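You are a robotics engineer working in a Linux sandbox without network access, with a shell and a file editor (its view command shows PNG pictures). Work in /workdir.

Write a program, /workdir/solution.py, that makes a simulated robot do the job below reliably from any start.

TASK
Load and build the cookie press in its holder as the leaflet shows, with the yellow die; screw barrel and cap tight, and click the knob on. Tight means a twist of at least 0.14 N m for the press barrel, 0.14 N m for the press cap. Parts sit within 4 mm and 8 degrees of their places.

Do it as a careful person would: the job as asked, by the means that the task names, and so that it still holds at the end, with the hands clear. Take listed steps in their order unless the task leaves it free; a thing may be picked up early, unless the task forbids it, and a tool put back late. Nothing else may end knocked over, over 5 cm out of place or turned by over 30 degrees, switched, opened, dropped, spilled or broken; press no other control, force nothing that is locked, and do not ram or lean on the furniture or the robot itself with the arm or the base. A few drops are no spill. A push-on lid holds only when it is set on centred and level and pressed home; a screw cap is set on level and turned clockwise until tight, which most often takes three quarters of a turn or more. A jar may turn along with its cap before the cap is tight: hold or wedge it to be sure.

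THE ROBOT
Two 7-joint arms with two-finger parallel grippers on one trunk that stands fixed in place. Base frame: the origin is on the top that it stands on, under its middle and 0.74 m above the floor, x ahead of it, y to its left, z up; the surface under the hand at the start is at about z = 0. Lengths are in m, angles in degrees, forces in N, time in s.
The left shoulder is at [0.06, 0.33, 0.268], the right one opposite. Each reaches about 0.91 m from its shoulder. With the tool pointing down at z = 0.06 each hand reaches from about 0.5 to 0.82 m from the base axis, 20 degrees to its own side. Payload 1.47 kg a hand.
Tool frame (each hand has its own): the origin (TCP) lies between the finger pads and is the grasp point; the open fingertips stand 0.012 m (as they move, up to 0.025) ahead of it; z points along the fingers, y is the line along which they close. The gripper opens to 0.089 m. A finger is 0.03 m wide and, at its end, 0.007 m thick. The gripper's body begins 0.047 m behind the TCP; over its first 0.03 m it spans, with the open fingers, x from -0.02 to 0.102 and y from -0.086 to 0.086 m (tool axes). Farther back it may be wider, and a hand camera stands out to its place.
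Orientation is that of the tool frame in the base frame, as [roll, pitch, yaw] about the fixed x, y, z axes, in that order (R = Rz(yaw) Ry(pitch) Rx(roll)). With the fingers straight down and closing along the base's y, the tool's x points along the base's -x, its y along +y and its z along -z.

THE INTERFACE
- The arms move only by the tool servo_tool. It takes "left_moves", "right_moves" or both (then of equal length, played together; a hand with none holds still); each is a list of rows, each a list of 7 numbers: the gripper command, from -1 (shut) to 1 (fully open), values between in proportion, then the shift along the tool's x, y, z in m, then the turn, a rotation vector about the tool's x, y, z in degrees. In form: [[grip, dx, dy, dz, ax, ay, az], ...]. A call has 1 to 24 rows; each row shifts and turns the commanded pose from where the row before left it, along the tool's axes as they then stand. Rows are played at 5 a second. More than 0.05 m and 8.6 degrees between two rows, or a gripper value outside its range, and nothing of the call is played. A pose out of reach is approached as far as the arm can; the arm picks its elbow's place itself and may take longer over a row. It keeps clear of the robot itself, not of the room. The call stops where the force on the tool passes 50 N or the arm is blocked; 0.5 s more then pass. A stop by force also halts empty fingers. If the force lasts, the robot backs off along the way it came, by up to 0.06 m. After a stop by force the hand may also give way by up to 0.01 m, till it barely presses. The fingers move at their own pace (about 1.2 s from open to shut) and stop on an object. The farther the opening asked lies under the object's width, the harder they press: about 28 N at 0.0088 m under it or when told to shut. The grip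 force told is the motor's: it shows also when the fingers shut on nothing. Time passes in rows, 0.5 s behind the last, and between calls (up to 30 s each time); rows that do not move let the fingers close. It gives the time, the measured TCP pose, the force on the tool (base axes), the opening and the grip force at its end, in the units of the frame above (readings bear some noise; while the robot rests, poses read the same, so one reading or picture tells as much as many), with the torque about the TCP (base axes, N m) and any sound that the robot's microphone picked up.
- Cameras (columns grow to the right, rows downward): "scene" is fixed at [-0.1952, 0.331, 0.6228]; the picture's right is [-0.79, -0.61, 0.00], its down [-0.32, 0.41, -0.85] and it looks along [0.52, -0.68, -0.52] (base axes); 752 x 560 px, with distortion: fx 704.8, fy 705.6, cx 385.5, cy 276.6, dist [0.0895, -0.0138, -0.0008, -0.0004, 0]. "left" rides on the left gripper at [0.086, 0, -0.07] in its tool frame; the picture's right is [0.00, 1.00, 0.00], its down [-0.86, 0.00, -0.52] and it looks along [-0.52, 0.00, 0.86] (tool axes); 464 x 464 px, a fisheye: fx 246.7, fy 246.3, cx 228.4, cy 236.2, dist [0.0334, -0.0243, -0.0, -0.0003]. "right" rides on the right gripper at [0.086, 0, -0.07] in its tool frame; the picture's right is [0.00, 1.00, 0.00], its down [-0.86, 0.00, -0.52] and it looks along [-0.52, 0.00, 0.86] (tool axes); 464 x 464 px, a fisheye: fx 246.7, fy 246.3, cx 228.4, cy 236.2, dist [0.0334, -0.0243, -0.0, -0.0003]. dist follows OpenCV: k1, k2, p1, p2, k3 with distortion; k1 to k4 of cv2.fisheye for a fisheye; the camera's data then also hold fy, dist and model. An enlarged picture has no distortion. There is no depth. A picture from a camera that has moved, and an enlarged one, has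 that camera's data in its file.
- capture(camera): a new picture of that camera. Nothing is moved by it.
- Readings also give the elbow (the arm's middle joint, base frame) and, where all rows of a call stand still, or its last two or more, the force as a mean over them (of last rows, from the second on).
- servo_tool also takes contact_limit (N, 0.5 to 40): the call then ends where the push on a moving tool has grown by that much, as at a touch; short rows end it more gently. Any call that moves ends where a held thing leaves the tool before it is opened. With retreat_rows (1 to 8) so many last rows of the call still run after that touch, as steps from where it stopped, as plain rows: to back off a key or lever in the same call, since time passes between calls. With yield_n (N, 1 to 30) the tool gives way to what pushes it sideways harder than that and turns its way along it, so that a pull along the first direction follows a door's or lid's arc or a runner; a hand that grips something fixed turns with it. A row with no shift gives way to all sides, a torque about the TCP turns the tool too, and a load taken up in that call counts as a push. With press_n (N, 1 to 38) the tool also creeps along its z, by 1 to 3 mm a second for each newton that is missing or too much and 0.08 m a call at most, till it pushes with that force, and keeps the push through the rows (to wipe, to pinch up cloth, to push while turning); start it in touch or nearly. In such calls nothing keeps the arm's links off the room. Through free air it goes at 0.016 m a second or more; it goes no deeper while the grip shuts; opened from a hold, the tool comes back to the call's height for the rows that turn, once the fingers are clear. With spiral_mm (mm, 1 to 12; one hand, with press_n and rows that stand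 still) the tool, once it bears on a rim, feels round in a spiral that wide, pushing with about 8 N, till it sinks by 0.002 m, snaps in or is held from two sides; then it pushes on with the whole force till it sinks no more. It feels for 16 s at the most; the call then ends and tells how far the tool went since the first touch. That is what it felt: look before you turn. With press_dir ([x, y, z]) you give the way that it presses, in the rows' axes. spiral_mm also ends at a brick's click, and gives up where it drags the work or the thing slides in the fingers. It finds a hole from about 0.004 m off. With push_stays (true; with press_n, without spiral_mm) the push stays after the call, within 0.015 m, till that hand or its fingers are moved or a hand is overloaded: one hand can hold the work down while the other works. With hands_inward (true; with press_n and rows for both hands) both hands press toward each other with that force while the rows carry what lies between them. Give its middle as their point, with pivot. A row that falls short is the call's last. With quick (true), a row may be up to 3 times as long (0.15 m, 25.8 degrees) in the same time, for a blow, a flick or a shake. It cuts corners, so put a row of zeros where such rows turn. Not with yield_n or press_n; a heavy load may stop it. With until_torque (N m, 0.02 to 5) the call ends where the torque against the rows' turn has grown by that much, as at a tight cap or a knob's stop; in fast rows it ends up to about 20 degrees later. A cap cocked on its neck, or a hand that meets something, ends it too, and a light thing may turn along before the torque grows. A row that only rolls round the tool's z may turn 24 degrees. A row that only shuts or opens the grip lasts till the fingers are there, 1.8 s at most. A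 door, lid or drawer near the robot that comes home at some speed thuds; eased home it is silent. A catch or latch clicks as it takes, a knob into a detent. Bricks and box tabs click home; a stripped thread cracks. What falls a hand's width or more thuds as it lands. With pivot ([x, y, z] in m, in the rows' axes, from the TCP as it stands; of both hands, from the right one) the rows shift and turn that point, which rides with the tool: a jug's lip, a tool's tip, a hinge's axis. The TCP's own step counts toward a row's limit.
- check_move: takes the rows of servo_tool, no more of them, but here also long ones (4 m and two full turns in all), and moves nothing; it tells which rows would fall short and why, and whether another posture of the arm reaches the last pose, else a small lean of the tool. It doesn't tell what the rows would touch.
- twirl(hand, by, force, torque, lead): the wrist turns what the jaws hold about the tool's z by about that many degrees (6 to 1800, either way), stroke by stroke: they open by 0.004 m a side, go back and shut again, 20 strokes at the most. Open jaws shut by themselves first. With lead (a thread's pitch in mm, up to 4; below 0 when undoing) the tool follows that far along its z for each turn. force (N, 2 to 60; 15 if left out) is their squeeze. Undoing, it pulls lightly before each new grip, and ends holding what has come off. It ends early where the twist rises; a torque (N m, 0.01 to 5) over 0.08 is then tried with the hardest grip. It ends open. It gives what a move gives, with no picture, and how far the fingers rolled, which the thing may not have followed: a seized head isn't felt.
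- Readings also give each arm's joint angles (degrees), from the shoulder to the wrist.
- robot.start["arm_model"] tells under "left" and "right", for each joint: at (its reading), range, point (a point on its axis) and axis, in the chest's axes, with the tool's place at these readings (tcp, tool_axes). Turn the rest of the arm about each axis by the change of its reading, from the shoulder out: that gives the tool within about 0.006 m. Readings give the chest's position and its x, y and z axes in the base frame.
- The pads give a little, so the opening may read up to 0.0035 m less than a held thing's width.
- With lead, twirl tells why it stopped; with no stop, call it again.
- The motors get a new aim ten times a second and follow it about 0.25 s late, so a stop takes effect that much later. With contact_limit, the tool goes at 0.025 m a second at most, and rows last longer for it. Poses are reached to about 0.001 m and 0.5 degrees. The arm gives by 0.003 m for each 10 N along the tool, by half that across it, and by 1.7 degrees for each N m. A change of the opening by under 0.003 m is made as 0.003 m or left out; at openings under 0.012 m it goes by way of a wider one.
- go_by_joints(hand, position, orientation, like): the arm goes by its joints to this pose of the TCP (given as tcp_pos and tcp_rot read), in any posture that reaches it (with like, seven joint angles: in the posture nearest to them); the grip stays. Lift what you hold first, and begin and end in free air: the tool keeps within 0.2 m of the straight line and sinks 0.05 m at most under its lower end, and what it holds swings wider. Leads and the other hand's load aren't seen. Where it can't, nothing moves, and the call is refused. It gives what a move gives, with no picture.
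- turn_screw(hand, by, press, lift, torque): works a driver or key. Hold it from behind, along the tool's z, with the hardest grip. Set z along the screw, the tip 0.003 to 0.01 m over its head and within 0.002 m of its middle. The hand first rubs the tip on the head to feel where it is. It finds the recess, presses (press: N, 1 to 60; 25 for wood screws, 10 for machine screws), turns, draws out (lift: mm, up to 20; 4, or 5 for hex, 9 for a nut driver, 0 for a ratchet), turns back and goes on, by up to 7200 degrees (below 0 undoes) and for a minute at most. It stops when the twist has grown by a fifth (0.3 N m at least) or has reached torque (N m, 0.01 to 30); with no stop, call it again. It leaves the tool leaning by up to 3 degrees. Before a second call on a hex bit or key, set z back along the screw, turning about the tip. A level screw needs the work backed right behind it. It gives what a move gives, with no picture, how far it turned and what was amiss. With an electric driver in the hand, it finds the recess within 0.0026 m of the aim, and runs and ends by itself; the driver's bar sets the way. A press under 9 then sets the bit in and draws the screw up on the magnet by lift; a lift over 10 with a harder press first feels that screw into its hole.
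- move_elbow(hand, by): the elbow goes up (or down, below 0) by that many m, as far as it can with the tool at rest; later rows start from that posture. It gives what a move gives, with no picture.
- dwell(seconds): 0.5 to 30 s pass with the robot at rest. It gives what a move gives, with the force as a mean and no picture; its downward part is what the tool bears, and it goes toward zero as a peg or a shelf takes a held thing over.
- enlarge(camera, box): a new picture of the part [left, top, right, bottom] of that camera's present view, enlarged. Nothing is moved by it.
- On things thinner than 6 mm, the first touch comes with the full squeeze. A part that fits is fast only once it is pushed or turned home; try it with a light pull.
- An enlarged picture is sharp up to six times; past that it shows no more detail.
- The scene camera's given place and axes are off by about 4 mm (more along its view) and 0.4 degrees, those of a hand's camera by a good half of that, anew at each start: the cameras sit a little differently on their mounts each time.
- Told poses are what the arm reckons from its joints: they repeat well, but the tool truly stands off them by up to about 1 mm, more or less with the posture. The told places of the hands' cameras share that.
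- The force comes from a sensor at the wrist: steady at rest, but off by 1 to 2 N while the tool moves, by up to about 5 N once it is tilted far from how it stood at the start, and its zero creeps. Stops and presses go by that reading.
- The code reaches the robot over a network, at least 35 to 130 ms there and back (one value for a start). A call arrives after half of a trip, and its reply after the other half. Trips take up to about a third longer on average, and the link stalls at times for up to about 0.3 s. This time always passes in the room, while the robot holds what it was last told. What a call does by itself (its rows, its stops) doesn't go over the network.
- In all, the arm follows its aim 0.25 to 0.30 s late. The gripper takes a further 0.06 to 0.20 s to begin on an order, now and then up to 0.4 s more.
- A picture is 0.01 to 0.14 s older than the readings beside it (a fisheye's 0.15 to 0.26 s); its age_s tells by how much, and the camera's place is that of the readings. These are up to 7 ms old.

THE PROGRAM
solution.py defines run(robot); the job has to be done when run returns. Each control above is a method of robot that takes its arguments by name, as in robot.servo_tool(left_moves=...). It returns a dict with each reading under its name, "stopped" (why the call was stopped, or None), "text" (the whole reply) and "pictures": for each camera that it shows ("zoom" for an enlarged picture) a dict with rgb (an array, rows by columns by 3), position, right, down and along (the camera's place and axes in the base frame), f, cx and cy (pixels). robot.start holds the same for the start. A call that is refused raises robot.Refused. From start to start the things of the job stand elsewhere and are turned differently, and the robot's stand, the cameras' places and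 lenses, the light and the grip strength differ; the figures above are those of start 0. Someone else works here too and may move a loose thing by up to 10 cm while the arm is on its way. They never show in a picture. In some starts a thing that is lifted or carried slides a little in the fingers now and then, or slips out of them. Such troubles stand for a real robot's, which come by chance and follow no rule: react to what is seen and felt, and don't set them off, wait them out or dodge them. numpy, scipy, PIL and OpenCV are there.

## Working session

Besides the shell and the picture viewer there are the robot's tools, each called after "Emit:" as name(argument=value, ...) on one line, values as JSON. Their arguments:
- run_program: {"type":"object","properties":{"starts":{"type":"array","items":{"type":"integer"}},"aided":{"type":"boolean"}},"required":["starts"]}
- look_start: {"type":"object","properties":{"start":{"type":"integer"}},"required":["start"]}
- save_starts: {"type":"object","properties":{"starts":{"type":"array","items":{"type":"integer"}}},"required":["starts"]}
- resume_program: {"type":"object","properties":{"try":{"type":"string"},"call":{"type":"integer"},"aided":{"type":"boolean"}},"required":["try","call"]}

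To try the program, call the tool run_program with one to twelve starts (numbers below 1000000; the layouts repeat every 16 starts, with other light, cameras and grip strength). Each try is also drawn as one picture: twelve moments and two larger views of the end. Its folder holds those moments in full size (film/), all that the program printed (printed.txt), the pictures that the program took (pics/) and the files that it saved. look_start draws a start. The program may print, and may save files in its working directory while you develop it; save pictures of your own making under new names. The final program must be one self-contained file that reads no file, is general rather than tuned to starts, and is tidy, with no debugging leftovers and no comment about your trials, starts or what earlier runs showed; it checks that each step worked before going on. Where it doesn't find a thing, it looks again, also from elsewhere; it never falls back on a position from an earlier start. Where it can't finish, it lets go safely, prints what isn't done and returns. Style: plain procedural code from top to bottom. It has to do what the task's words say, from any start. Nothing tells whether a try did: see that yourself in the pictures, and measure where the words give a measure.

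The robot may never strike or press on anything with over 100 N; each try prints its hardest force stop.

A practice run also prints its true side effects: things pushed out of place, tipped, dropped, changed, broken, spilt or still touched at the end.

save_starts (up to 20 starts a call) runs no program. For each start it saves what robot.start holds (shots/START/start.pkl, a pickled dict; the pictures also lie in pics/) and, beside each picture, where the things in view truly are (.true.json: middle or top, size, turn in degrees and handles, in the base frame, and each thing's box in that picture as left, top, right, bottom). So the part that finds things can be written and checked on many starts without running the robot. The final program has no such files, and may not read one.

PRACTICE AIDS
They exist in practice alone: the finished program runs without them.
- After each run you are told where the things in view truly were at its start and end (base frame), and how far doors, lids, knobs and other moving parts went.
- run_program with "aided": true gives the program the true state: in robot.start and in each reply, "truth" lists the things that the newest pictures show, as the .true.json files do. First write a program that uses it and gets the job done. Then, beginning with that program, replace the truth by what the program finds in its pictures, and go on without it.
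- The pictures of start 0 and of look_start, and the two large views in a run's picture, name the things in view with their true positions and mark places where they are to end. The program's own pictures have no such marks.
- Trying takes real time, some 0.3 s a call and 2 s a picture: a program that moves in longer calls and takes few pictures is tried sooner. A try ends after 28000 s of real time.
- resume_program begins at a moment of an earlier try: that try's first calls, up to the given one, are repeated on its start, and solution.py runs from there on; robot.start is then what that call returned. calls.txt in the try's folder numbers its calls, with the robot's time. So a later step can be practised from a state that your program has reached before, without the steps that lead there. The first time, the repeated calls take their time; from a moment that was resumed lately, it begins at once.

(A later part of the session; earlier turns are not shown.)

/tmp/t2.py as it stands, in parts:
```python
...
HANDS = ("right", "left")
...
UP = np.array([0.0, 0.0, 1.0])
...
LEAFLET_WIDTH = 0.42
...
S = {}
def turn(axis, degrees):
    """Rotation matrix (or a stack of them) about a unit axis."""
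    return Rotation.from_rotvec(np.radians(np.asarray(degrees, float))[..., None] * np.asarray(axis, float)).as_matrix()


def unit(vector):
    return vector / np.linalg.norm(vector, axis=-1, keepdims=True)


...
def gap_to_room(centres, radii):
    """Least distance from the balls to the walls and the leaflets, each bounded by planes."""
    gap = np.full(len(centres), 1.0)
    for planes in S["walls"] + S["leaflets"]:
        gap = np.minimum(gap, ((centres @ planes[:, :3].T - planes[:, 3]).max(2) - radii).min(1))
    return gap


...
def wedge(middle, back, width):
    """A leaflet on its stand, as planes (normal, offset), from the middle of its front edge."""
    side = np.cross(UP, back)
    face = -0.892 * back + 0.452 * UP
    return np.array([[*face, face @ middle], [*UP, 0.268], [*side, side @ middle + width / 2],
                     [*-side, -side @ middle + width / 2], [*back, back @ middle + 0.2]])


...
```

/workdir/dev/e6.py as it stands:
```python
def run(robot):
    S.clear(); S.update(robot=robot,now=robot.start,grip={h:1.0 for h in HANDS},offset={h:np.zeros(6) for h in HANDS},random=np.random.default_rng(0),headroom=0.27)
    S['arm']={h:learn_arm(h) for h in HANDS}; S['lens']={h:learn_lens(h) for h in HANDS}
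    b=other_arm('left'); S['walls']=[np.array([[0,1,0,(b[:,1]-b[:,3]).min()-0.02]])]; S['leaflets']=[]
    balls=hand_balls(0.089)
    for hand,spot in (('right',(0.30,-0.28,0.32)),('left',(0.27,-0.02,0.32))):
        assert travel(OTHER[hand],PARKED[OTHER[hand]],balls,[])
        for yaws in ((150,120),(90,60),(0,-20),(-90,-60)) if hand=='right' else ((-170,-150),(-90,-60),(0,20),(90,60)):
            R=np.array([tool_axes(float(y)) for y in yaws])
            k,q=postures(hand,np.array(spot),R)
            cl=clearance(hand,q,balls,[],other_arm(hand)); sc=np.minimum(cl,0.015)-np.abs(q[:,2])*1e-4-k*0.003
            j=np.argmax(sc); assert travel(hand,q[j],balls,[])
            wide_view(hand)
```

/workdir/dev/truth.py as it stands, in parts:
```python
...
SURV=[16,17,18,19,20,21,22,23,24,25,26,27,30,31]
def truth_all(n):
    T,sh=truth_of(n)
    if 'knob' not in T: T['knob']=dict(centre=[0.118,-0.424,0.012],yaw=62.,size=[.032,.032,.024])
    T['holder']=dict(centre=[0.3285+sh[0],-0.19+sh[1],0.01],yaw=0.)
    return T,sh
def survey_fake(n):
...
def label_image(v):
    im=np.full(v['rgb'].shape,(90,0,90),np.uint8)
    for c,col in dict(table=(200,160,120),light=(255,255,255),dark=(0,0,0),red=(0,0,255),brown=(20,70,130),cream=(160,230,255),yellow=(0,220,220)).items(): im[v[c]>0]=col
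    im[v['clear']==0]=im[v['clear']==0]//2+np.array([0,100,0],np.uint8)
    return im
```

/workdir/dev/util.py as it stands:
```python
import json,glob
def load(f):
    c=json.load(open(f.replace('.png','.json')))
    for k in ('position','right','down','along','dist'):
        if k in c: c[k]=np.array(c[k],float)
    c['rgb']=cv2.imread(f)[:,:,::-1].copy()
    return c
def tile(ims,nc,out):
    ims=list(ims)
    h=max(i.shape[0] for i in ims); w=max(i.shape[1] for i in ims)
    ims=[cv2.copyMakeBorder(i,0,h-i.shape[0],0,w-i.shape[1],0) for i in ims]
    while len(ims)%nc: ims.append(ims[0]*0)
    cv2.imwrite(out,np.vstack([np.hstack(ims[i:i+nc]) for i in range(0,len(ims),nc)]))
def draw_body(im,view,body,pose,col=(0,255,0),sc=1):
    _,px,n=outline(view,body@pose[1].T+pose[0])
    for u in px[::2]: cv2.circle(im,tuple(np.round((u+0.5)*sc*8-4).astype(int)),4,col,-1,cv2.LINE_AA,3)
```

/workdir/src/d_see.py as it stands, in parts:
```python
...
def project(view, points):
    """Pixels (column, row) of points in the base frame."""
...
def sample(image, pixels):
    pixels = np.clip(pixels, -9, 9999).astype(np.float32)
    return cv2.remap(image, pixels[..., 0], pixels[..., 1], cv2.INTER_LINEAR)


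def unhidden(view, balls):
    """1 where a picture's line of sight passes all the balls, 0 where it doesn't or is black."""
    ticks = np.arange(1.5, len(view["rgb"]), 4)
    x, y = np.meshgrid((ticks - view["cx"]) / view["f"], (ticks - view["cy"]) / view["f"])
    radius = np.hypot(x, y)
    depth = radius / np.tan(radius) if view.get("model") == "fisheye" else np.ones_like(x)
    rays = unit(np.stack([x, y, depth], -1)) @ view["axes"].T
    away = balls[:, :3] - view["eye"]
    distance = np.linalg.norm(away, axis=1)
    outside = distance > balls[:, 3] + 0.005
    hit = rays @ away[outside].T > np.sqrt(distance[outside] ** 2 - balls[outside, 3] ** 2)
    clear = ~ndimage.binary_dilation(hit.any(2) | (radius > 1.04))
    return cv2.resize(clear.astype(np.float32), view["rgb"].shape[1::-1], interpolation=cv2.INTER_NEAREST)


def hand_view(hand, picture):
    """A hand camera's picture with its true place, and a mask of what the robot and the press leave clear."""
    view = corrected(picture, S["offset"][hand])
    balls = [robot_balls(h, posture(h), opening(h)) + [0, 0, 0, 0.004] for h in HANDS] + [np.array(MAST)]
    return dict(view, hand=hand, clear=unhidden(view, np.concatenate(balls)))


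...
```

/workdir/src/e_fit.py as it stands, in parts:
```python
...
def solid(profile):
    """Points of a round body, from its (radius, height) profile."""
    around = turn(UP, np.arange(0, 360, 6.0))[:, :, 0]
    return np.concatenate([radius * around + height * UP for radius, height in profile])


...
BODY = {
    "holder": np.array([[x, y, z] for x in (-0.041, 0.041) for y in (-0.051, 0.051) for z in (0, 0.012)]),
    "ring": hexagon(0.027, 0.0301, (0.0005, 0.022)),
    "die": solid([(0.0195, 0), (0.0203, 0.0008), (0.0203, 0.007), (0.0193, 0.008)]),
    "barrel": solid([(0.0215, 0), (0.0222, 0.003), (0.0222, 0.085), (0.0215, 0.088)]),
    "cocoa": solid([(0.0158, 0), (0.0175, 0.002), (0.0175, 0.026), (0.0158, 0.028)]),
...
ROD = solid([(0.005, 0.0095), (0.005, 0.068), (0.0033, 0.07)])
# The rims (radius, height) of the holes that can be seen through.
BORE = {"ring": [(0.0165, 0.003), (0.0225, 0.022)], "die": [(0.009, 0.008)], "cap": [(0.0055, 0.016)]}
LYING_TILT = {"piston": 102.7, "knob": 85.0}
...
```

View /workdir/v/b.png

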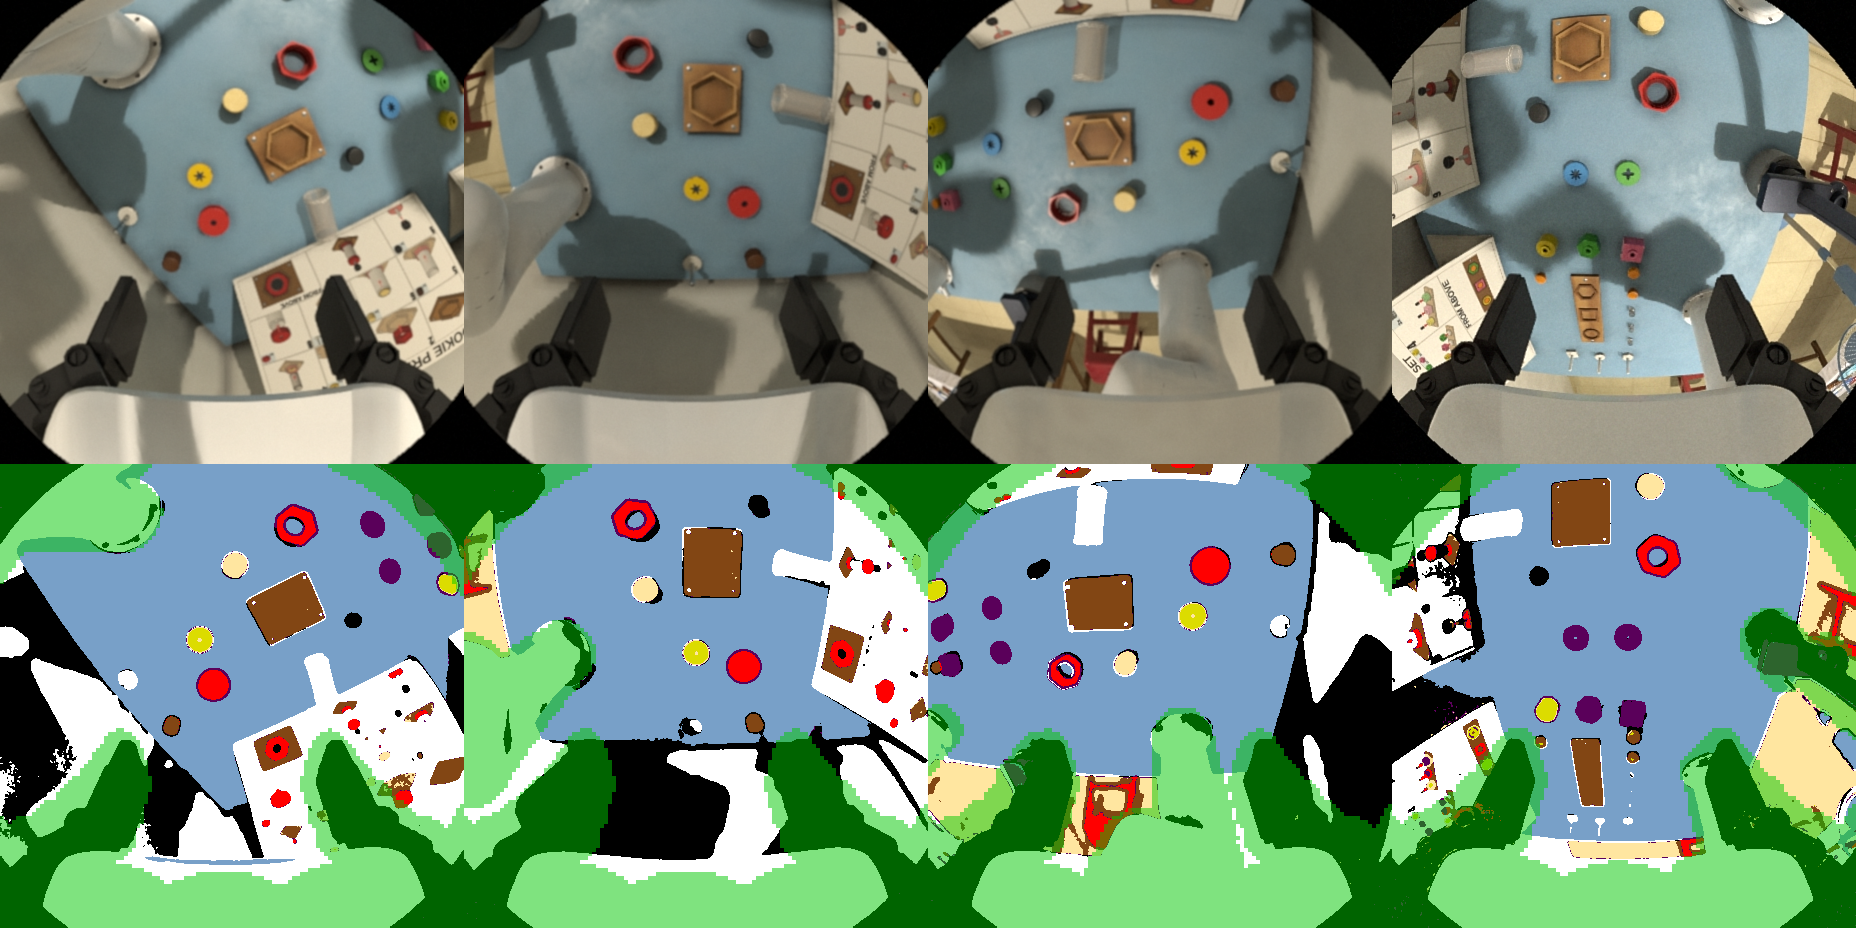

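View /workdir/v/a.png

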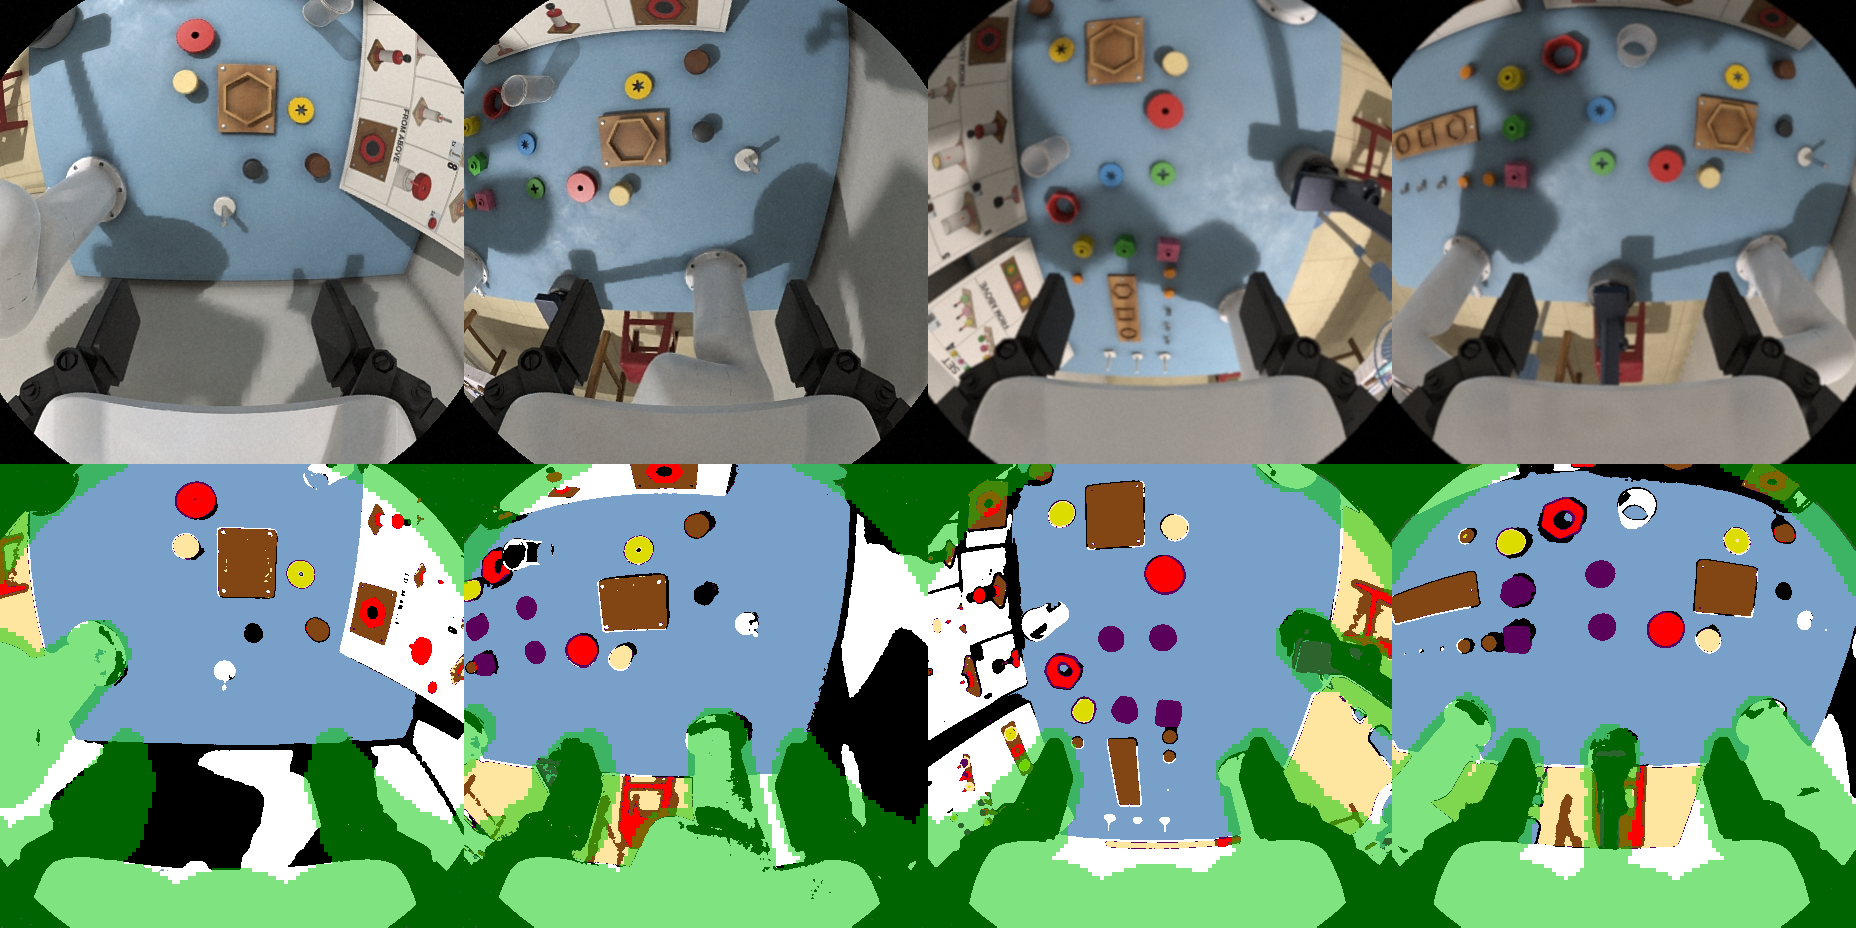

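```bash
cd /workdir; cat > src/f_find.py <<'E'


# ---------------------------------------------------------------- finding things by colour and shape

COLOUR = {"holder": "brown", "ring": "red", "die": "yellow", "barrel": "grey", "cocoa": "brown",
          "vanilla": "cream", "piston": "light", "cap": "red", "knob": "dark"}
CELL = 0.002
# The table as a map: a row for each x, a column for each y.
GRID = np.stack(np.meshgrid(np.arange(-0.08, 0.7, CELL), np.arange(-0.75, 0.5, CELL), [0.005], indexing="ij"), -1)[:, :, 0]


def log_colour(view):
    return np.log(cv2.GaussianBlur(view["rgb"].astype(np.float32), (0, 0), 0.7) + 8)


def table_colour(views):
    """The commonest colour on the table in front of the robot, as one camera shows it."""
    ahead = GRID[100:240:4, 170:420:4]
    levels = [sample(log_colour(view), project(view, ahead))[sample(view["clear"], project(view, ahead)) > 0.5]
              for view in views]
    return np.median(np.concatenate(levels), axis=0)


def mark_colours(view):
    """Adds a mask for each colour; hues are taken against the blue table, which evens out casts."""
    levels = log_colour(view) - S["table"][view["hand"]]
    redder, yellower = levels[..., 0] - levels[..., 1], levels[..., 1] - levels[..., 2]
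    bright = levels.mean(2)
    vivid = np.hypot(redder - 0.18, yellower - 0.14)
    hue = np.degrees(np.arctan2(yellower - 0.14, redder - 0.18))
    table = (np.hypot(redder, yellower) < 0.12) & (bright > -0.8)
    grey = (vivid < 0.115) & ~table
    masks = {"table": table, "grey": grey, "light": grey * np.clip((bright + 0.75) / 0.45, 0, 1),
             "dark": (grey | ((vivid < 0.25) & (bright < -0.8))) * np.clip((0.05 - bright) / 0.3, 0, 1),
             "red": (vivid > 0.14) & (hue > -13) & (hue < 18), "brown": (vivid > 0.13) & (hue > 19) & (hue < 66),
             "cream": (vivid > 0.13) & (vivid < 0.55) & (hue > 60) & (hue < 100),
             "yellow": (vivid > 0.45) & (hue > 66) & (hue < 100)}
    view.update({colour: mask.astype(np.float32) for colour, mask in masks.items()})
    return view


def votes(views, colour):
    """For each cell of the map, the share of the views of it that show a colour; NaN where none sees it."""
    hits, looks = 0.0, 0.0
    for view in views:
        if "cells" not in view:
            view["cells"] = project(view, GRID).astype(np.float32)
        clear = sample(view["clear"], view["cells"])
        hits, looks = hits + clear * sample(view[colour], view["cells"]), looks + clear
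    return np.where(looks > 0.5, hits / np.maximum(looks, 0.5), np.nan)


def find_room(views):
    """Finds the wall on the right and the two leaflets, by where the blue table ends."""
    table = votes(views, "table")
    blue = ndimage.binary_opening(table > 0.5, iterations=4)
    first = [np.argmax(row) for row in blue[115:265] if row.any()]
    walls = [np.array([[0, 1, 0, GRID[0, int(np.median(first)), 1]]])]
    edge = np.nan_to_num(ndimage.shift(table, (3, 0), order=0) - ndimage.shift(table, (-3, 0), order=0))
    edge = ndimage.uniform_filter1d(edge, 4, axis=0) - 0.3 * np.isfinite(table)
    rows, columns = np.meshgrid(np.arange(200, 350), np.arange(edge.shape[1]), indexing="ij")
    yaws, width = np.arange(-12.0, 13), int(LEAFLET_WIDTH / CELL)
    slants = rows - np.tan(np.radians(yaws))[:, None, None] * (columns - 300)
    scores = np.array([ndimage.uniform_filter1d(ndimage.map_coordinates(edge, [slant, columns], order=1),
                                                width, axis=1, mode="constant") for slant in slants])
    best = scores.max(axis=(0, 1))
    pairs = np.triu(best[:, None] + best + 1, width + 10)
    leaflets = []
    for j in np.unravel_index(np.argmax(pairs), pairs.shape):
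        k, i = np.unravel_index(np.argmax(scores[..., j]), scores.shape[:2])
        middle = np.array([GRID[0, 0, 0] + slants[k, i, j] * CELL, GRID[0, j, 1], 0])
        if best[j] > 0.1:
            leaflets.append(wedge(middle, turn(UP, yaws[k])[:, 0], LEAFLET_WIDTH + 0.01))
            walls.append(np.array([[-1, 0, 0, -middle[0] - 0.19]]))
    S["walls"], S["leaflets"] = walls, leaflets
    cells = GRID.reshape(-1, 1, 3)
    free = gap_to_room(cells, np.zeros(1)) > 0.004
    for foot, radius in [(S["arm"][hand]["foot"], 0.068) for hand in HANDS] + [(np.zeros(3), 0.058)]:
        free &= np.linalg.norm(cells[:, 0] - foot, axis=1) > radius
    S["worktop"] = free.reshape(table.shape) & (GRID[..., 0] > -0.04)


def keep_to_worktop(view):
    """Masks the part of a picture that has anything but the worktop behind it."""
    rays = sight_lines(view)
    ground = view["eye"] - rays * view["eye"][2] / np.minimum(rays[..., 2:], -0.01)
    cells = ((ground - GRID[0, 0]) / CELL)[..., 1::-1]
    behind = cv2.resize(sample(S["worktop"].astype(np.float32), cells), view["rgb"].shape[1::-1])
    view["clear"] = view["clear"] * (behind > 0.9)
    return view


def resting_attitudes(name):
    """The ways a thing can lie on the table, as its axes; the upright ones come first."""
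    turns = {"holder": np.arange(-90.0, 90, 6), "ring": np.arange(0.0, 60, 12)}.get(name, np.zeros(1))
    attitudes = list(turn(UP, turns))
    if name in ("ring", "cap", "knob"):
        attitudes += list(turn(UP, turns) @ turn([1, 0, 0], 180.0))
    if name not in ("holder", "die"):
        around = np.arange(0.0, 360 if name in ("ring", "cap", "knob", "piston") else 180, 15)
        attitudes += list(turn(UP, around) @ turn([1, 0, 0], LYING_TILT.get(name, 90.0)))
    return attitudes


def pieces(name):
    return [BODY[name], ROD] if name == "piston" else [BODY[name]]


def on_table(name, middle, R):
    """The pose of a thing with these axes that lies on the table with its middle over a place."""
    points = np.concatenate(pieces(name))
    centre = R @ (points.min(0) + points.max(0)) / 2
    return np.r_[middle[:2] - centre[:2], -(points @ R[2]).min()], R


def middle_of(name, pose):
    points = np.concatenate(pieces(name))
    return pose[0] + pose[1] @ (points.min(0) + points.max(0)) / 2


def overlap(view, name, pose):
    """How well a thing's silhouette covers its colour in a view, and the shift that would centre it."""
    p, R = pose
    hulls = [project(view, points @ R.T + p) for points in pieces(name)]
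    low, high = hulls[0].min(0), hulls[0].max(0)
    pad = int(0.2 * (high - low).min()) + 2
    corner = np.floor(low).astype(int) - pad
    size = np.ceil(high).astype(int) + pad - corner
    if np.any(size > 900) or np.any(high < 0) or np.any(low > len(view["rgb"])):
        return None

    def filled(pixels):
        polygon = cv2.convexHull(np.round((pixels - corner) * 8).astype(np.int32))
        return cv2.fillConvexPoly(np.zeros(size[::-1], np.uint8), polygon, 255, cv2.LINE_AA, 3) / 255.0

    def cut(image):
        return cv2.warpAffine(image, np.c_[np.eye(2), -corner], tuple(size.tolist()), flags=cv2.INTER_NEAREST)

    shape, clear = filled(hulls[0]), cut(view["clear"])
    if np.sum(shape * clear) < 0.6 * shape.sum():
        return None
    colour = cut(view[COLOUR[name]]) * clear * cv2.dilate(shape, np.ones((2 * pad - 1, 2 * pad - 1)))
    if name in BORE:
        shape = shape - np.min([filled(project(view, solid([rim]) @ R.T + p)) for rim in BORE[name]], axis=0)
    shape = np.maximum(shape, 0) * clear
    if colour.sum() < 0.1 * shape.sum():
        return 0.0, np.zeros(2)
    miss = np.subtract(ndimage.center_of_mass(colour), ndimage.center_of_mass(shape))[::-1]
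    middle = middle_of(name, pose)
    slope = (project(view, middle + 0.001 * np.eye(3)[:2]) - project(view, middle)).T / 0.001
    return np.minimum(shape, colour).sum() / np.maximum(shape, colour).sum(), np.linalg.solve(slope, miss)


def match(views, name, pose):
    """Slides a thing over the table onto its colour; returns the overlap and the pose."""
    score = 0.0
    for _ in range(4):
        found = [result for result in (overlap(view, name, pose) for view in views) if result]
        weights = np.array([result[0] for result in found]) ** 2
        if weights.sum() < 0.01:
            return 0.0, pose
        score = np.mean([result[0] for result in found])
        pose = pose[0] + np.r_[weights @ [result[1] for result in found] / weights.sum(), 0], pose[1]
    return score, pose


def candidates(name, views):
    """For each patch of a thing's colour on the map, the pose that explains it best: [(overlap, pose)]."""
    patches = ndimage.binary_fill_holes(ndimage.binary_closing(votes(views, COLOUR[name]) > 0.4, iterations=2))
    labels, count = ndimage.label(ndimage.binary_opening(patches, iterations=1))
    size = np.ptp(BODY[name], axis=0)
    standing = 0.0 if name == "barrel" else 0.12
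    found = []
    for label in range(1, count + 1):
        cells = GRID[labels == label]
        if not 0.25 * size[0] * size.min() < len(cells) * CELL ** 2 < 5 * size[0] * size.max():
            continue
        middle = cells.mean(0)
        steep = sorted((view for view in views if sample(view["clear"], project(view, middle[None, None]))[0, 0] > 0.5),
                       key=lambda view: np.linalg.norm(view["eye"] - middle))
        tries = [match(steep[:2], name, on_table(name, middle, R)) for R in resting_attitudes(name)]
        tries.sort(key=lambda t: t[0] + standing * (t[1][1][2, 2] > 0.9), reverse=True)
        tries = [match(steep[:5], name, pose) for _, pose in tries[:2]]
        found.append(max(tries, key=lambda t: t[0] + standing * (t[1][1][2, 2] > 0.9)))
    return found


def find_things(names, views):
    """The poses of those named things that the views show; no two of them claim the same patch."""
    ranked = sorted(((score, name, pose) for name in names for score, pose in candidates(name, views)),
                    key=lambda t: t[0], reverse=True)
    poses = {}
    for score, name, pose in ranked:
        taken = any(np.linalg.norm((middle_of(n, poses[n]) - middle_of(name, pose))[:2]) < 0.028 for n in poses)
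        if score > 0.45 and name not in poses and not taken:
            poses[name] = pose
    S['ranked'] = ranked  # DEBUG
    return poses
E
python3 - <<'E'
import re
s=open('/workdir/src/d_see.py').read()
a=s.index('def unhidden'); b=s.index('def hand_view')
s=s[:a]+'''def sight_lines(view):
    """The lines of sight of every fourth pixel, in the base frame."""
    ticks = np.arange(1.5, len(view["rgb"]), 4)
    x, y = np.meshgrid((ticks - view["cx"]) / view["f"], (ticks - view["cy"]) / view["f"])
    radius = np.hypot(x, y)
    depth = radius / np.tan(radius) if view.get("model") == "fisheye" else np.ones_like(x)
    return unit(np.stack([x, y, depth], -1)) @ view["axes"].T


def unhidden(view, balls):
    """1 where a picture's line of sight passes all the balls, 0 where it doesn't or is black."""
    rays = sight_lines(view)
    away = balls[:, :3] - view["eye"]
    distance = np.linalg.norm(away, axis=1)
    outside = distance > balls[:, 3] + 0.005
    hit = rays @ away[outside].T > np.sqrt(distance[outside] ** 2 - balls[outside, 3] ** 2)
    clear = ~ndimage.binary_dilation(hit.any(2) | (rays @ view["axes"][:, 2] < np.cos(1.04)))
    return cv2.resize(clear.astype(np.float32), view["rgb"].shape[1::-1], interpolation=cv2.INTER_NEAREST)


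'''+s[b:]
open('/workdir/src/d_see.py','w').write(s)
s=open('/workdir/src/e_fit.py').read()
s=s.replace('''BORE = {"ring": [(0.0165, 0.003), (0.0225, 0.022)], "die": [(0.009, 0.008)], "cap": [(0.0055, 0.016)]}''','''BORE = {"ring": [(0.0165, 0.003), (0.0225, 0.022)], "barrel": [(0.0195, 0), (0.0195, 0.088)]}''')
open('/workdir/src/e_fit.py','w').write(s)
E
cat > dev/t.py <<'E'
exec(open('/workdir/dev/truth.py').read())
for n in SURV:
    t0=time.time(); views=survey_fake(n); T,sh=truth_all(n); t1=time.time(); find_room(views); t2=time.time()
    views=[keep_to_worktop(v) for v in views]
    L=S['leaflets']; s='%d wall %+.0f '%(n,(S['walls'][0][0,3]+0.54-sh[1])*1000)
    for l in L:
        back=l[4,:3]; side=l[2,:3]; m=back*(l[4,3]-0.2)+side*(l[2,3]-0.215); c=m+0.0965*back
        s+='L(%.0f,%.0f,%.0f) '%(c[0]*1000,c[1]*1000,np.degrees(np.arctan2(back[1],back[0])))
    s+='T%s'%(T['leaflet']['centre'][:2],)
    P=find_things(list(BODY),views)
    for name in BODY:
        if name not in P: s+=' %s NONE'%name; continue
        pose=P[name]; sc=[r[0] for r in S['ranked'] if r[2] is pose][0]; nx=max([r[0] for r in S['ranked'] if r[1]==name and r[2] is not pose and not any(np.linalg.norm((middle_of(m,P[m])-middle_of(name,r[2]))[:2])<.028 for m in P)]+[0])
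        e=np.linalg.norm(middle_of(name,pose)[:2]-T[name]['centre'][:2])*1000
        s+=' %s %.0f(%.0f)/%.0f%s'%(name[:3],sc*100,nx*100,e,'' if pose[1][2,2]>.9 else 'L' if pose[1][2,2]>-.9 else 'I')
    print(s,'| %.1f'%(time.time()-t2))
E
cat src/[a-f]_*.py dev/t.py > /tmp/t.py; time python3 /tmp/t.py
```

```text
16 wall +8 L(623,-186,1) L(622,334,0) T[0.625, -0.188] hol 92(50)/1 rin 72(0)/1 die 84(81)/0 bar 85(74)/2L coc 67(37)/0 van 84(0)/1 pis 82(37)/1 cap 88(0)/1 kno 69(63)/739 | 2.3
17 wall +12 L(617,-188,1) L(622,330,0) T[0.622, -0.19] hol 92(51)/1 rin 79(0)/0 die 83(83)/2 bar 85(0)/3L coc 66(38)/2 van 84(0)/2 pis 81(38)/3 cap 88(0)/2 kno 78(33)/2 | 2.4
18 wall +14 L(611,-296,1) L(616,238,0) T[0.614, -0.295] hol 86(58)/2 rin 64(0)/3 die 78(72)/460 bar 80(77)/1L coc 67(36)/1 van 72(0)/3 pis 74(65)/2 cap 78(0)/5 kno 64(39)/3 | 2.6
19 wall +10 L(616,-288,0) L(618,238,0) T[0.622, -0.29] hol 92(59)/1 rin 70(0)/1 die 82(80)/2 bar 84(72)/1L coc 80(65)/434L van 81(0)/2 pis 84(69)/1 cap 89(0)/2 kno 68(60)/8 | 2.7
20 wall +8 L(596,-214,5) L(622,332,0) T[0.602, -0.214] hol 92(52)/2 rin 77(0)/2 die 82(81)/2 bar 87(77)/2L coc 70(38)/3 van 83(0)/2 pis 80(63)/2 cap 86(0)/0 kno 77(34)/2 | 2.3
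21 wall +6 L(599,-194,1) L(620,326,0) T[0.603, -0.192] hol 89(52)/3 rin 69(0)/4 die 78(76)/513 bar 81(79)/2L coc 69(39)/2 van 77(0)/3 pis 73(62)/0 cap 82(0)/1 kno 66(30)/3 | 2.4
22 wall +6 L(570,-140,0) L(572,380,0) T[0.572, -0.14] hol 94(52)/1 rin 77(0)/2 die 85(79)/1 bar 86(71)/1L coc 66(34)/1 van 84(0)/1 pis 82(46)/1 cap 89(0)/2 kno 82(61)/2 | 2.2
23 wall +4 L(619,-164,1) L(624,338,0) T[0.621, -0.163] hol 91(52)/1 rin 64(0)/4 die 72(66)/459 bar 81(0)/3L coc 70(36)/2 van 83(0)/2 pis 81(57)/2 cap 85(0)/2 kno 75(63)/4 | 2.2
24 wall +6 L(524,-184,0) L(520,332,1) T[0.524, -0.185] hol 86(52)/2 rin 62(0)/3 die 80(73)/341 bar 83(23)/1L coc 64(47)/3 van 78(0)/1 pis 74(45)/4 cap 81(0)/2 kno 77(60)/656I | 2.2
25 wall +8 L(602,-121,-3) L(625,333,-2) T[0.603, -0.125] hol 92(51)/1 rin 71(0)/3 die 82(81)/353 bar 76(26)/6 coc 70(37)/2 van 83(0)/1 pis 80(23)/1 cap 89(0)/1 kno 74(73)/301 | 2.4
26 wall +4 L(526,-164,0) L(520,387,2) T[0.525, -0.162] hol 90(51)/2 rin 70(0)/3 die 80(74)/450 bar 83(70)/1L coc 48(43)/1 van 79(0)/2 pis 80(44)/2 cap 84(0)/3 kno 73(24)/3 | 2.2
27 wall +6 L(576,-160,0) L(570,334,0) T[0.576, -0.161] hol 89(50)/2 rin 73(0)/3 die 81(77)/1 bar 83(66)/1L coc 68(36)/2 van 75(0)/0 pis 75(55)/1 cap 83(0)/3 kno 72(45)/4 | 2.3
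30 wall +4 L(572,-140,0) L(572,382,0) T[0.572, -0.14] hol 94(51)/2 rin 75(0)/3 die 84(78)/1 bar 86(80)/3L coc 73(33)/2 van 83(0)/3 pis 81(38)/2 cap 88(0)/3 kno 70(27)/3 | 2.4
31 wall +6 L(582,-270,-1) L(620,334,0) T[0.583, -0.268] hol 92(51)/2 rin 71(0)/3 die 81(74)/3 bar 87(74)/3L coc 70(37)/2 van 83(0)/2 pis 80(67)/2 cap 88(0)/1 kno 61(39)/6 | 2.1
real	0m38.782s
user	0m39.755s
sys	0m0.627s
```

```bash
cd /workdir; cat > dev/t3.py <<'E'
exec(open('/workdir/dev/truth.py').read())
T,sh=truth_all(0)
for k,v in T.items(): print(k,v.get('size'),v['centre'])
ims=[]
for n,name in ((16,'knob'),(24,'knob'),(25,'knob'),(19,'cocoa'),(16,'barrel'),(18,'piston'),(21,'die'),(26,'cocoa')):
    views=survey_fake(n); find_room(views); views=[keep_to_worktop(v) for v in views]
    c=sorted(candidates(name,views),key=lambda t:-t[0])[:2]
    for sc,pose in c:
        m=middle_of(name,pose)
        vs=sorted([v for v in views if overlap(v,name,pose)],key=lambda v:np.linalg.norm(v['eye']-m))
        print(n,name,round(sc,2),m,len(vs),[round(overlap(v,name,pose)[0],2) for v in vs])
        v=vs[0]; u=project(v,m).astype(int)
        for im in (v['rgb'][:,:,::-1],label_image(v)):
            im=cv2.copyMakeBorder(im,40,40,40,40,0)[u[1]:u[1]+80,u[0]:u[0]+80]
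            ims.append(cv2.resize(im,None,fx=2.5,fy=2.5,interpolation=cv2.INTER_CUBIC))
tile(ims,8,'v/a.png')
E
cat src/[a-f]_*.py dev/t3.py > /tmp/t3.py; python3 /tmp/t3.py
```

```text
ring [0.062, 0.054, 0.022] [0.185, -0.293, 0.011]
die [0.04, 0.04, 0.008] [0.368, -0.064, 0.004]
cocoa [0.035, 0.035, 0.028] [0.19, -0.15, 0.014]
vanilla [0.035, 0.035, 0.028] [0.412, -0.24, 0.014]
piston [0.037, 0.037, 0.07] [0.399, -0.316, 0.035]
barrel [0.045, 0.045, 0.088] [0.457, 0.0, 0.022]
cap [0.054, 0.054, 0.016] [0.436, -0.16, 0.008]
knob [0.032, 0.032, 0.024] [0.142, -0.44, 0.012]
blue [0.04, 0.04, 0.008] [0.343, 0.01, 0.004]
green [0.04, 0.04, 0.008] [0.258, 0.01, 0.004]
leaflet [0.42, 0.193, 0.265] [0.625, -0.188, 0.133]
round mould cup [0.036, 0.036, 0.03] [0.408, 0.145, 0.015]
hexagon mould cup [0.037, 0.043, 0.03] [0.328, 0.145, 0.015]
square mould cup [0.037, 0.037, 0.03] [0.248, 0.153, 0.015]
mould button [0.024, 0.024, 0.016] [0.438, 0.23, 0.008]
mould button_ [0.024, 0.024, 0.016] [0.243, 0.212, 0.008]
holder None [np.float64(0.3285), np.float64(-0.19), 0.01]
16 knob 0.69 [0.6455 0.1009 0.012 ] 1 [np.float64(0.68)]
16 knob 0.63 [ 0.1458 -0.4329  0.012 ] 6 [np.float64(0.59), np.float64(0.58), np.float64(0.7), np.float64(0.69), np.float64(0.59), np.float64(0.67)]
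24 knob 0.77 [0.584  0.0954 0.012 ] 2 [np.float64(0.56), np.float64(0.77)]
24 knob 0.6 [ 0.2842 -0.4875  0.012 ] 7 [np.float64(0.57), np.float64(0.57), np.float64(0.62), np.float64(0.63), np.float64(0.61), np.float64(0.51), np.float64(0.69)]
25 knob 0.74 [ 0.6354 -0.3511  0.012 ] 5 [0.0, 0.0, np.float64(0.07), np.float64(0.59), np.float64(0.74)]
25 knob 0.73 [ 0.3418 -0.2982  0.012 ] 7 [np.float64(0.78), np.float64(0.75), np.float64(0.77), np.float64(0.72), np.float64(0.66), np.float64(0.68), np.float64(0.58)]
19 cocoa 0.8 [ 0.6118 -0.4911  0.0175] 1 [np.float64(0.8)]
19 cocoa 0.65 [ 0.1973 -0.3683  0.014 ] 7 [np.float64(0.63), np.float64(0.68), np.float64(0.62), np.float64(0.59), np.float64(0.71), np.float64(0.68), np.float64(0.63)]
16 barrel 0.85 [ 0.4584 -0.0008  0.0222] 7 [np.float64(0.86), np.float64(0.86), np.float64(0.84), np.float64(0.86), np.float64(0.81), np.float64(0.86), np.float64(0.82)]
16 barrel 0.74 [ 0.627  -0.4156  0.0222] 2 [np.float64(0.86), np.float64(0.73)]
18 piston 0.74 [ 0.1404 -0.2589  0.035 ] 8 [np.float64(0.75), np.float64(0.67), np.float64(0.71), np.float64(0.75), np.float64(0.81), np.float64(0.7), np.float64(0.66), np.float64(0.74)]
18 piston 0.65 [0.4075 0.4232 0.035 ] 3 [np.float64(0.62), np.float64(0.72), np.float64(0.62)]
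21 die 0.78 [0.4112 0.1486 0.004 ] 7 [np.float64(0.83), np.float64(0.75), np.float64(0.8), np.float64(0.78), np.float64(0.75), np.float64(0.64), np.float64(0.73)]
21 die 0.76 [ 0.1791 -0.3123  0.004 ] 7 [np.float64(0.77), np.float64(0.66), np.float64(0.82), np.float64(0.72), np.float64(0.82), np.float64(0.63), np.float64(0.67)]
26 cocoa 0.48 [0.0813 0.0833 0.014 ] 5 [np.float64(0.56), np.float64(0.57), np.float64(0.45), np.float64(0.48), np.float64(0.33)]
26 cocoa 0.43 [0.1366 0.2729 0.014 ] 2 [np.float64(0.44), np.float64(0.42)]
```

View /workdir/v/a.png

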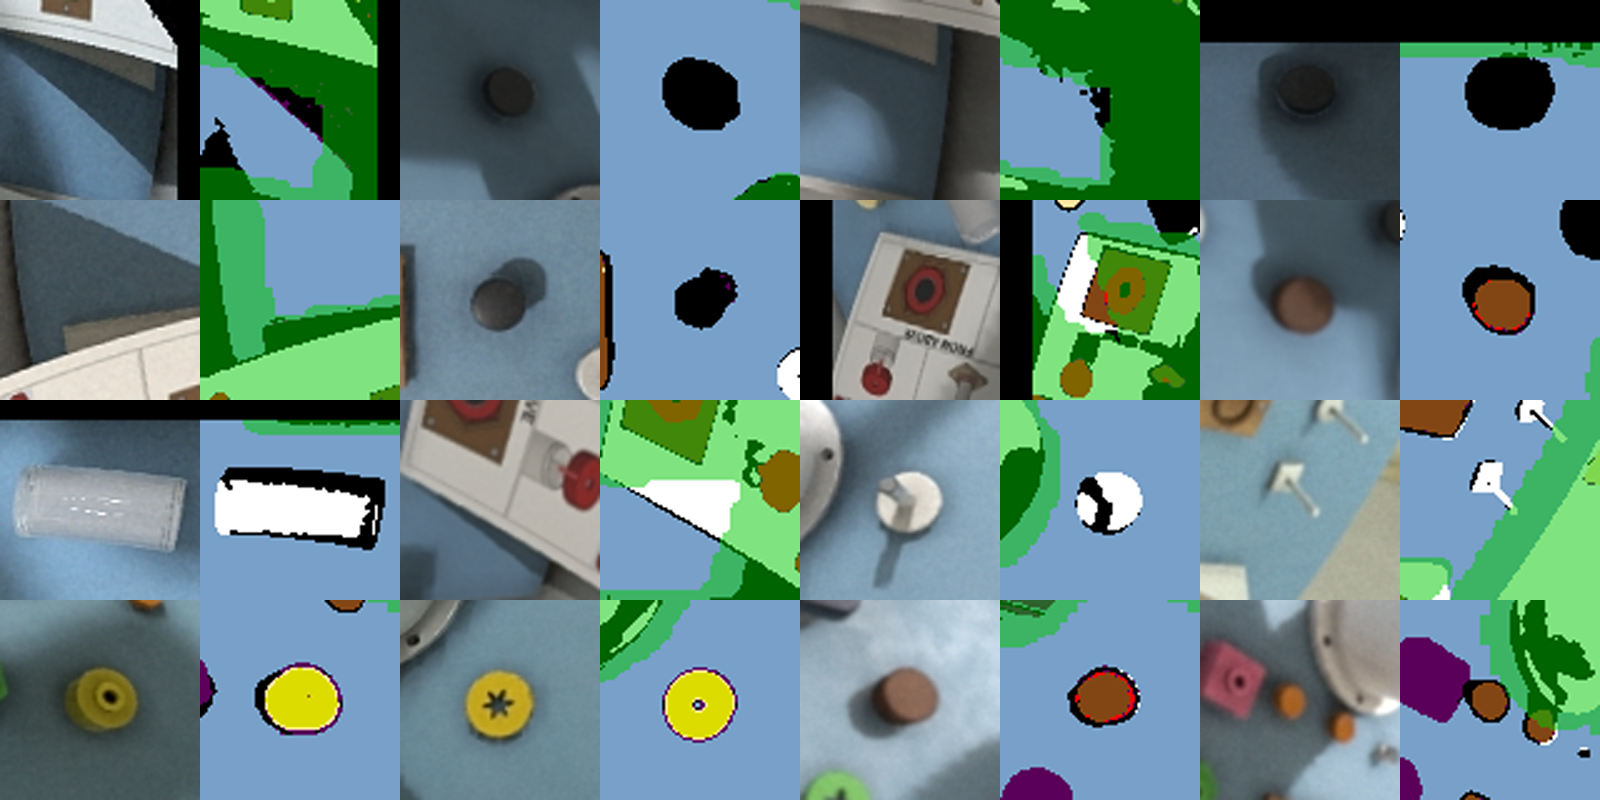

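```bash
cd /workdir; cat > dev/t3.py <<'E'
exec(open('/workdir/dev/truth.py').read())
for n in SURV:
    views=survey_fake(n); T,sh=truth_all(n); s='%d '%n
    for nm,c,r,z in (('die',T['die']['centre'],0.016,0.008),('cup',np.r_[0.408,0.145,0]+np.r_[sh,0],0.013,0.02),('van',T['vanilla']['centre'],0.01,0.028),('coc',T['cocoa']['centre'],0.01,0.028),('but',np.r_[0.438,0.23,0]+np.r_[sh,0],0.005,0.016),('cap',T['cap']['centre'],0.018,0.016)):
        pts=solid([(r,z)])+[c[0],c[1],0]; H=[];V=[];D=[]
        for v in views:
            px=project(v,pts)[None]
            if sample(v['clear'],px).min()<1: continue
            l=np.median(sample(log_colour(v),px)[0],0)-S['table'][v['hand']]
            a,b=l[0]-l[1]-.18,l[1]-l[2]-.14; H.append(np.degrees(np.arctan2(b,a))); V.append(np.hypot(a,b))
            pc=project(v,solid([(.002,.008),(.004,.008),(.006,.008)])+[c[0],c[1],0])[None]
            D.append(sample(log_colour(v)[...,0],pc).mean()-sample(log_colour(v)[...,0],px).mean())
        s+='%s h%.0f-%.0f v%.2f-%.2f '%(nm,min(H),max(H),min(V),max(V))+('d%.2f '%np.median(D) if nm in('die','cup') else '')
    print(s)
E
cat src/[a-f]_*.py dev/t3.py > /tmp/t3.py; python3 /tmp/t3.py
```

```text
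16 die h81-83 v1.03-1.36 d-0.75 cup h84-87 v1.04-1.65 d-0.11 van h71-73 v0.31-0.37 coc h20-35 v0.22-0.38 but h58-66 v0.62-1.05 cap h2-3 v1.04-1.10 
17 die h82-84 v1.03-1.30 d-0.50 cup h85-87 v1.15-1.84 d-0.10 van h74-76 v0.27-0.31 coc h31-38 v0.32-0.40 but h56-66 v0.52-1.05 cap h3-4 v1.06-1.09 
18 die h74-82 v0.32-1.24 d-0.15 cup h86-88 v1.26-2.07 d-0.06 van h68-81 v0.09-0.32 coc h-40-36 v0.06-0.41 but h41-62 v0.16-1.01 cap h-10-2 v0.48-1.09 
19 die h81-83 v1.00-1.37 d-0.62 cup h87-87 v1.40-2.15 d-0.01 van h70-74 v0.24-0.33 coc h30-37 v0.32-0.40 but h41-62 v0.31-1.02 cap h-1-3 v0.72-1.13 
20 die h82-83 v1.01-1.34 d-0.58 cup h84-86 v1.08-1.46 d-0.16 van h71-73 v0.27-0.31 coc h23-39 v0.33-0.38 but h60-66 v0.60-1.05 cap h-2-3 v0.66-1.01 
21 die h80-83 v0.81-1.26 d-0.47 cup h83-87 v0.95-1.61 d-0.06 van h69-75 v0.25-0.33 coc h36-38 v0.35-0.38 but h58-65 v0.37-1.02 cap h1-3 v1.01-1.10 
22 die h73-83 v0.58-1.37 d-0.77 cup h87-88 v0.60-2.25 d-0.09 van h71-74 v0.31-0.38 coc h21-33 v0.17-0.39 but h-153-66 v0.10-1.03 cap h2-3 v0.97-1.11 
23 die h78-83 v0.38-1.32 d-0.63 cup h85-88 v1.12-1.41 d-0.10 van h70-76 v0.29-0.31 coc h35-40 v0.32-0.40 but h53-66 v0.43-1.00 cap h1-2 v1.00-1.10 
24 die h81-82 v0.92-1.28 d-0.47 cup h84-87 v1.17-1.61 d-0.12 van h69-73 v0.26-0.30 coc h28-34 v0.27-0.42 but h45-62 v0.35-0.94 cap h-5-2 v0.44-1.05 
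25 die h77-84 v0.70-1.36 d-0.64 cup h85-87 v1.14-1.57 d-0.09 van h74-80 v0.26-0.30 coc h30-37 v0.34-0.39 but h62-63 v0.57-0.79 cap h-5-2 v0.34-1.11 
26 die h80-86 v0.52-1.13 d-0.50 cup h86-89 v1.12-1.35 d-0.08 van h71-77 v0.28-0.31 coc h18-25 v0.14-0.24 but h54-66 v0.36-0.81 cap h1-2 v1.02-1.08 
27 die h79-83 v0.49-1.31 d-0.70 cup h85-89 v1.20-1.76 d-0.12 van h69-77 v0.26-0.31 coc h31-37 v0.28-0.42 but h62-67 v0.54-1.13 cap h2-2 v1.01-1.11 
30 die h83-84 v1.11-1.38 d-0.80 cup h87-88 v1.15-1.78 d-0.04 van h75-77 v0.34-0.36 coc h36-38 v0.33-0.41 but h60-68 v0.28-0.98 cap h1-2 v1.03-1.08 
31 die h82-84 v0.85-1.41 d-0.61 cup h85-86 v0.96-1.65 d-0.07 van h75-77 v0.29-0.31 coc h30-39 v0.28-0.43 but h52-68 v0.17-1.02 cap h-8-2 v0.27-1.08 
```

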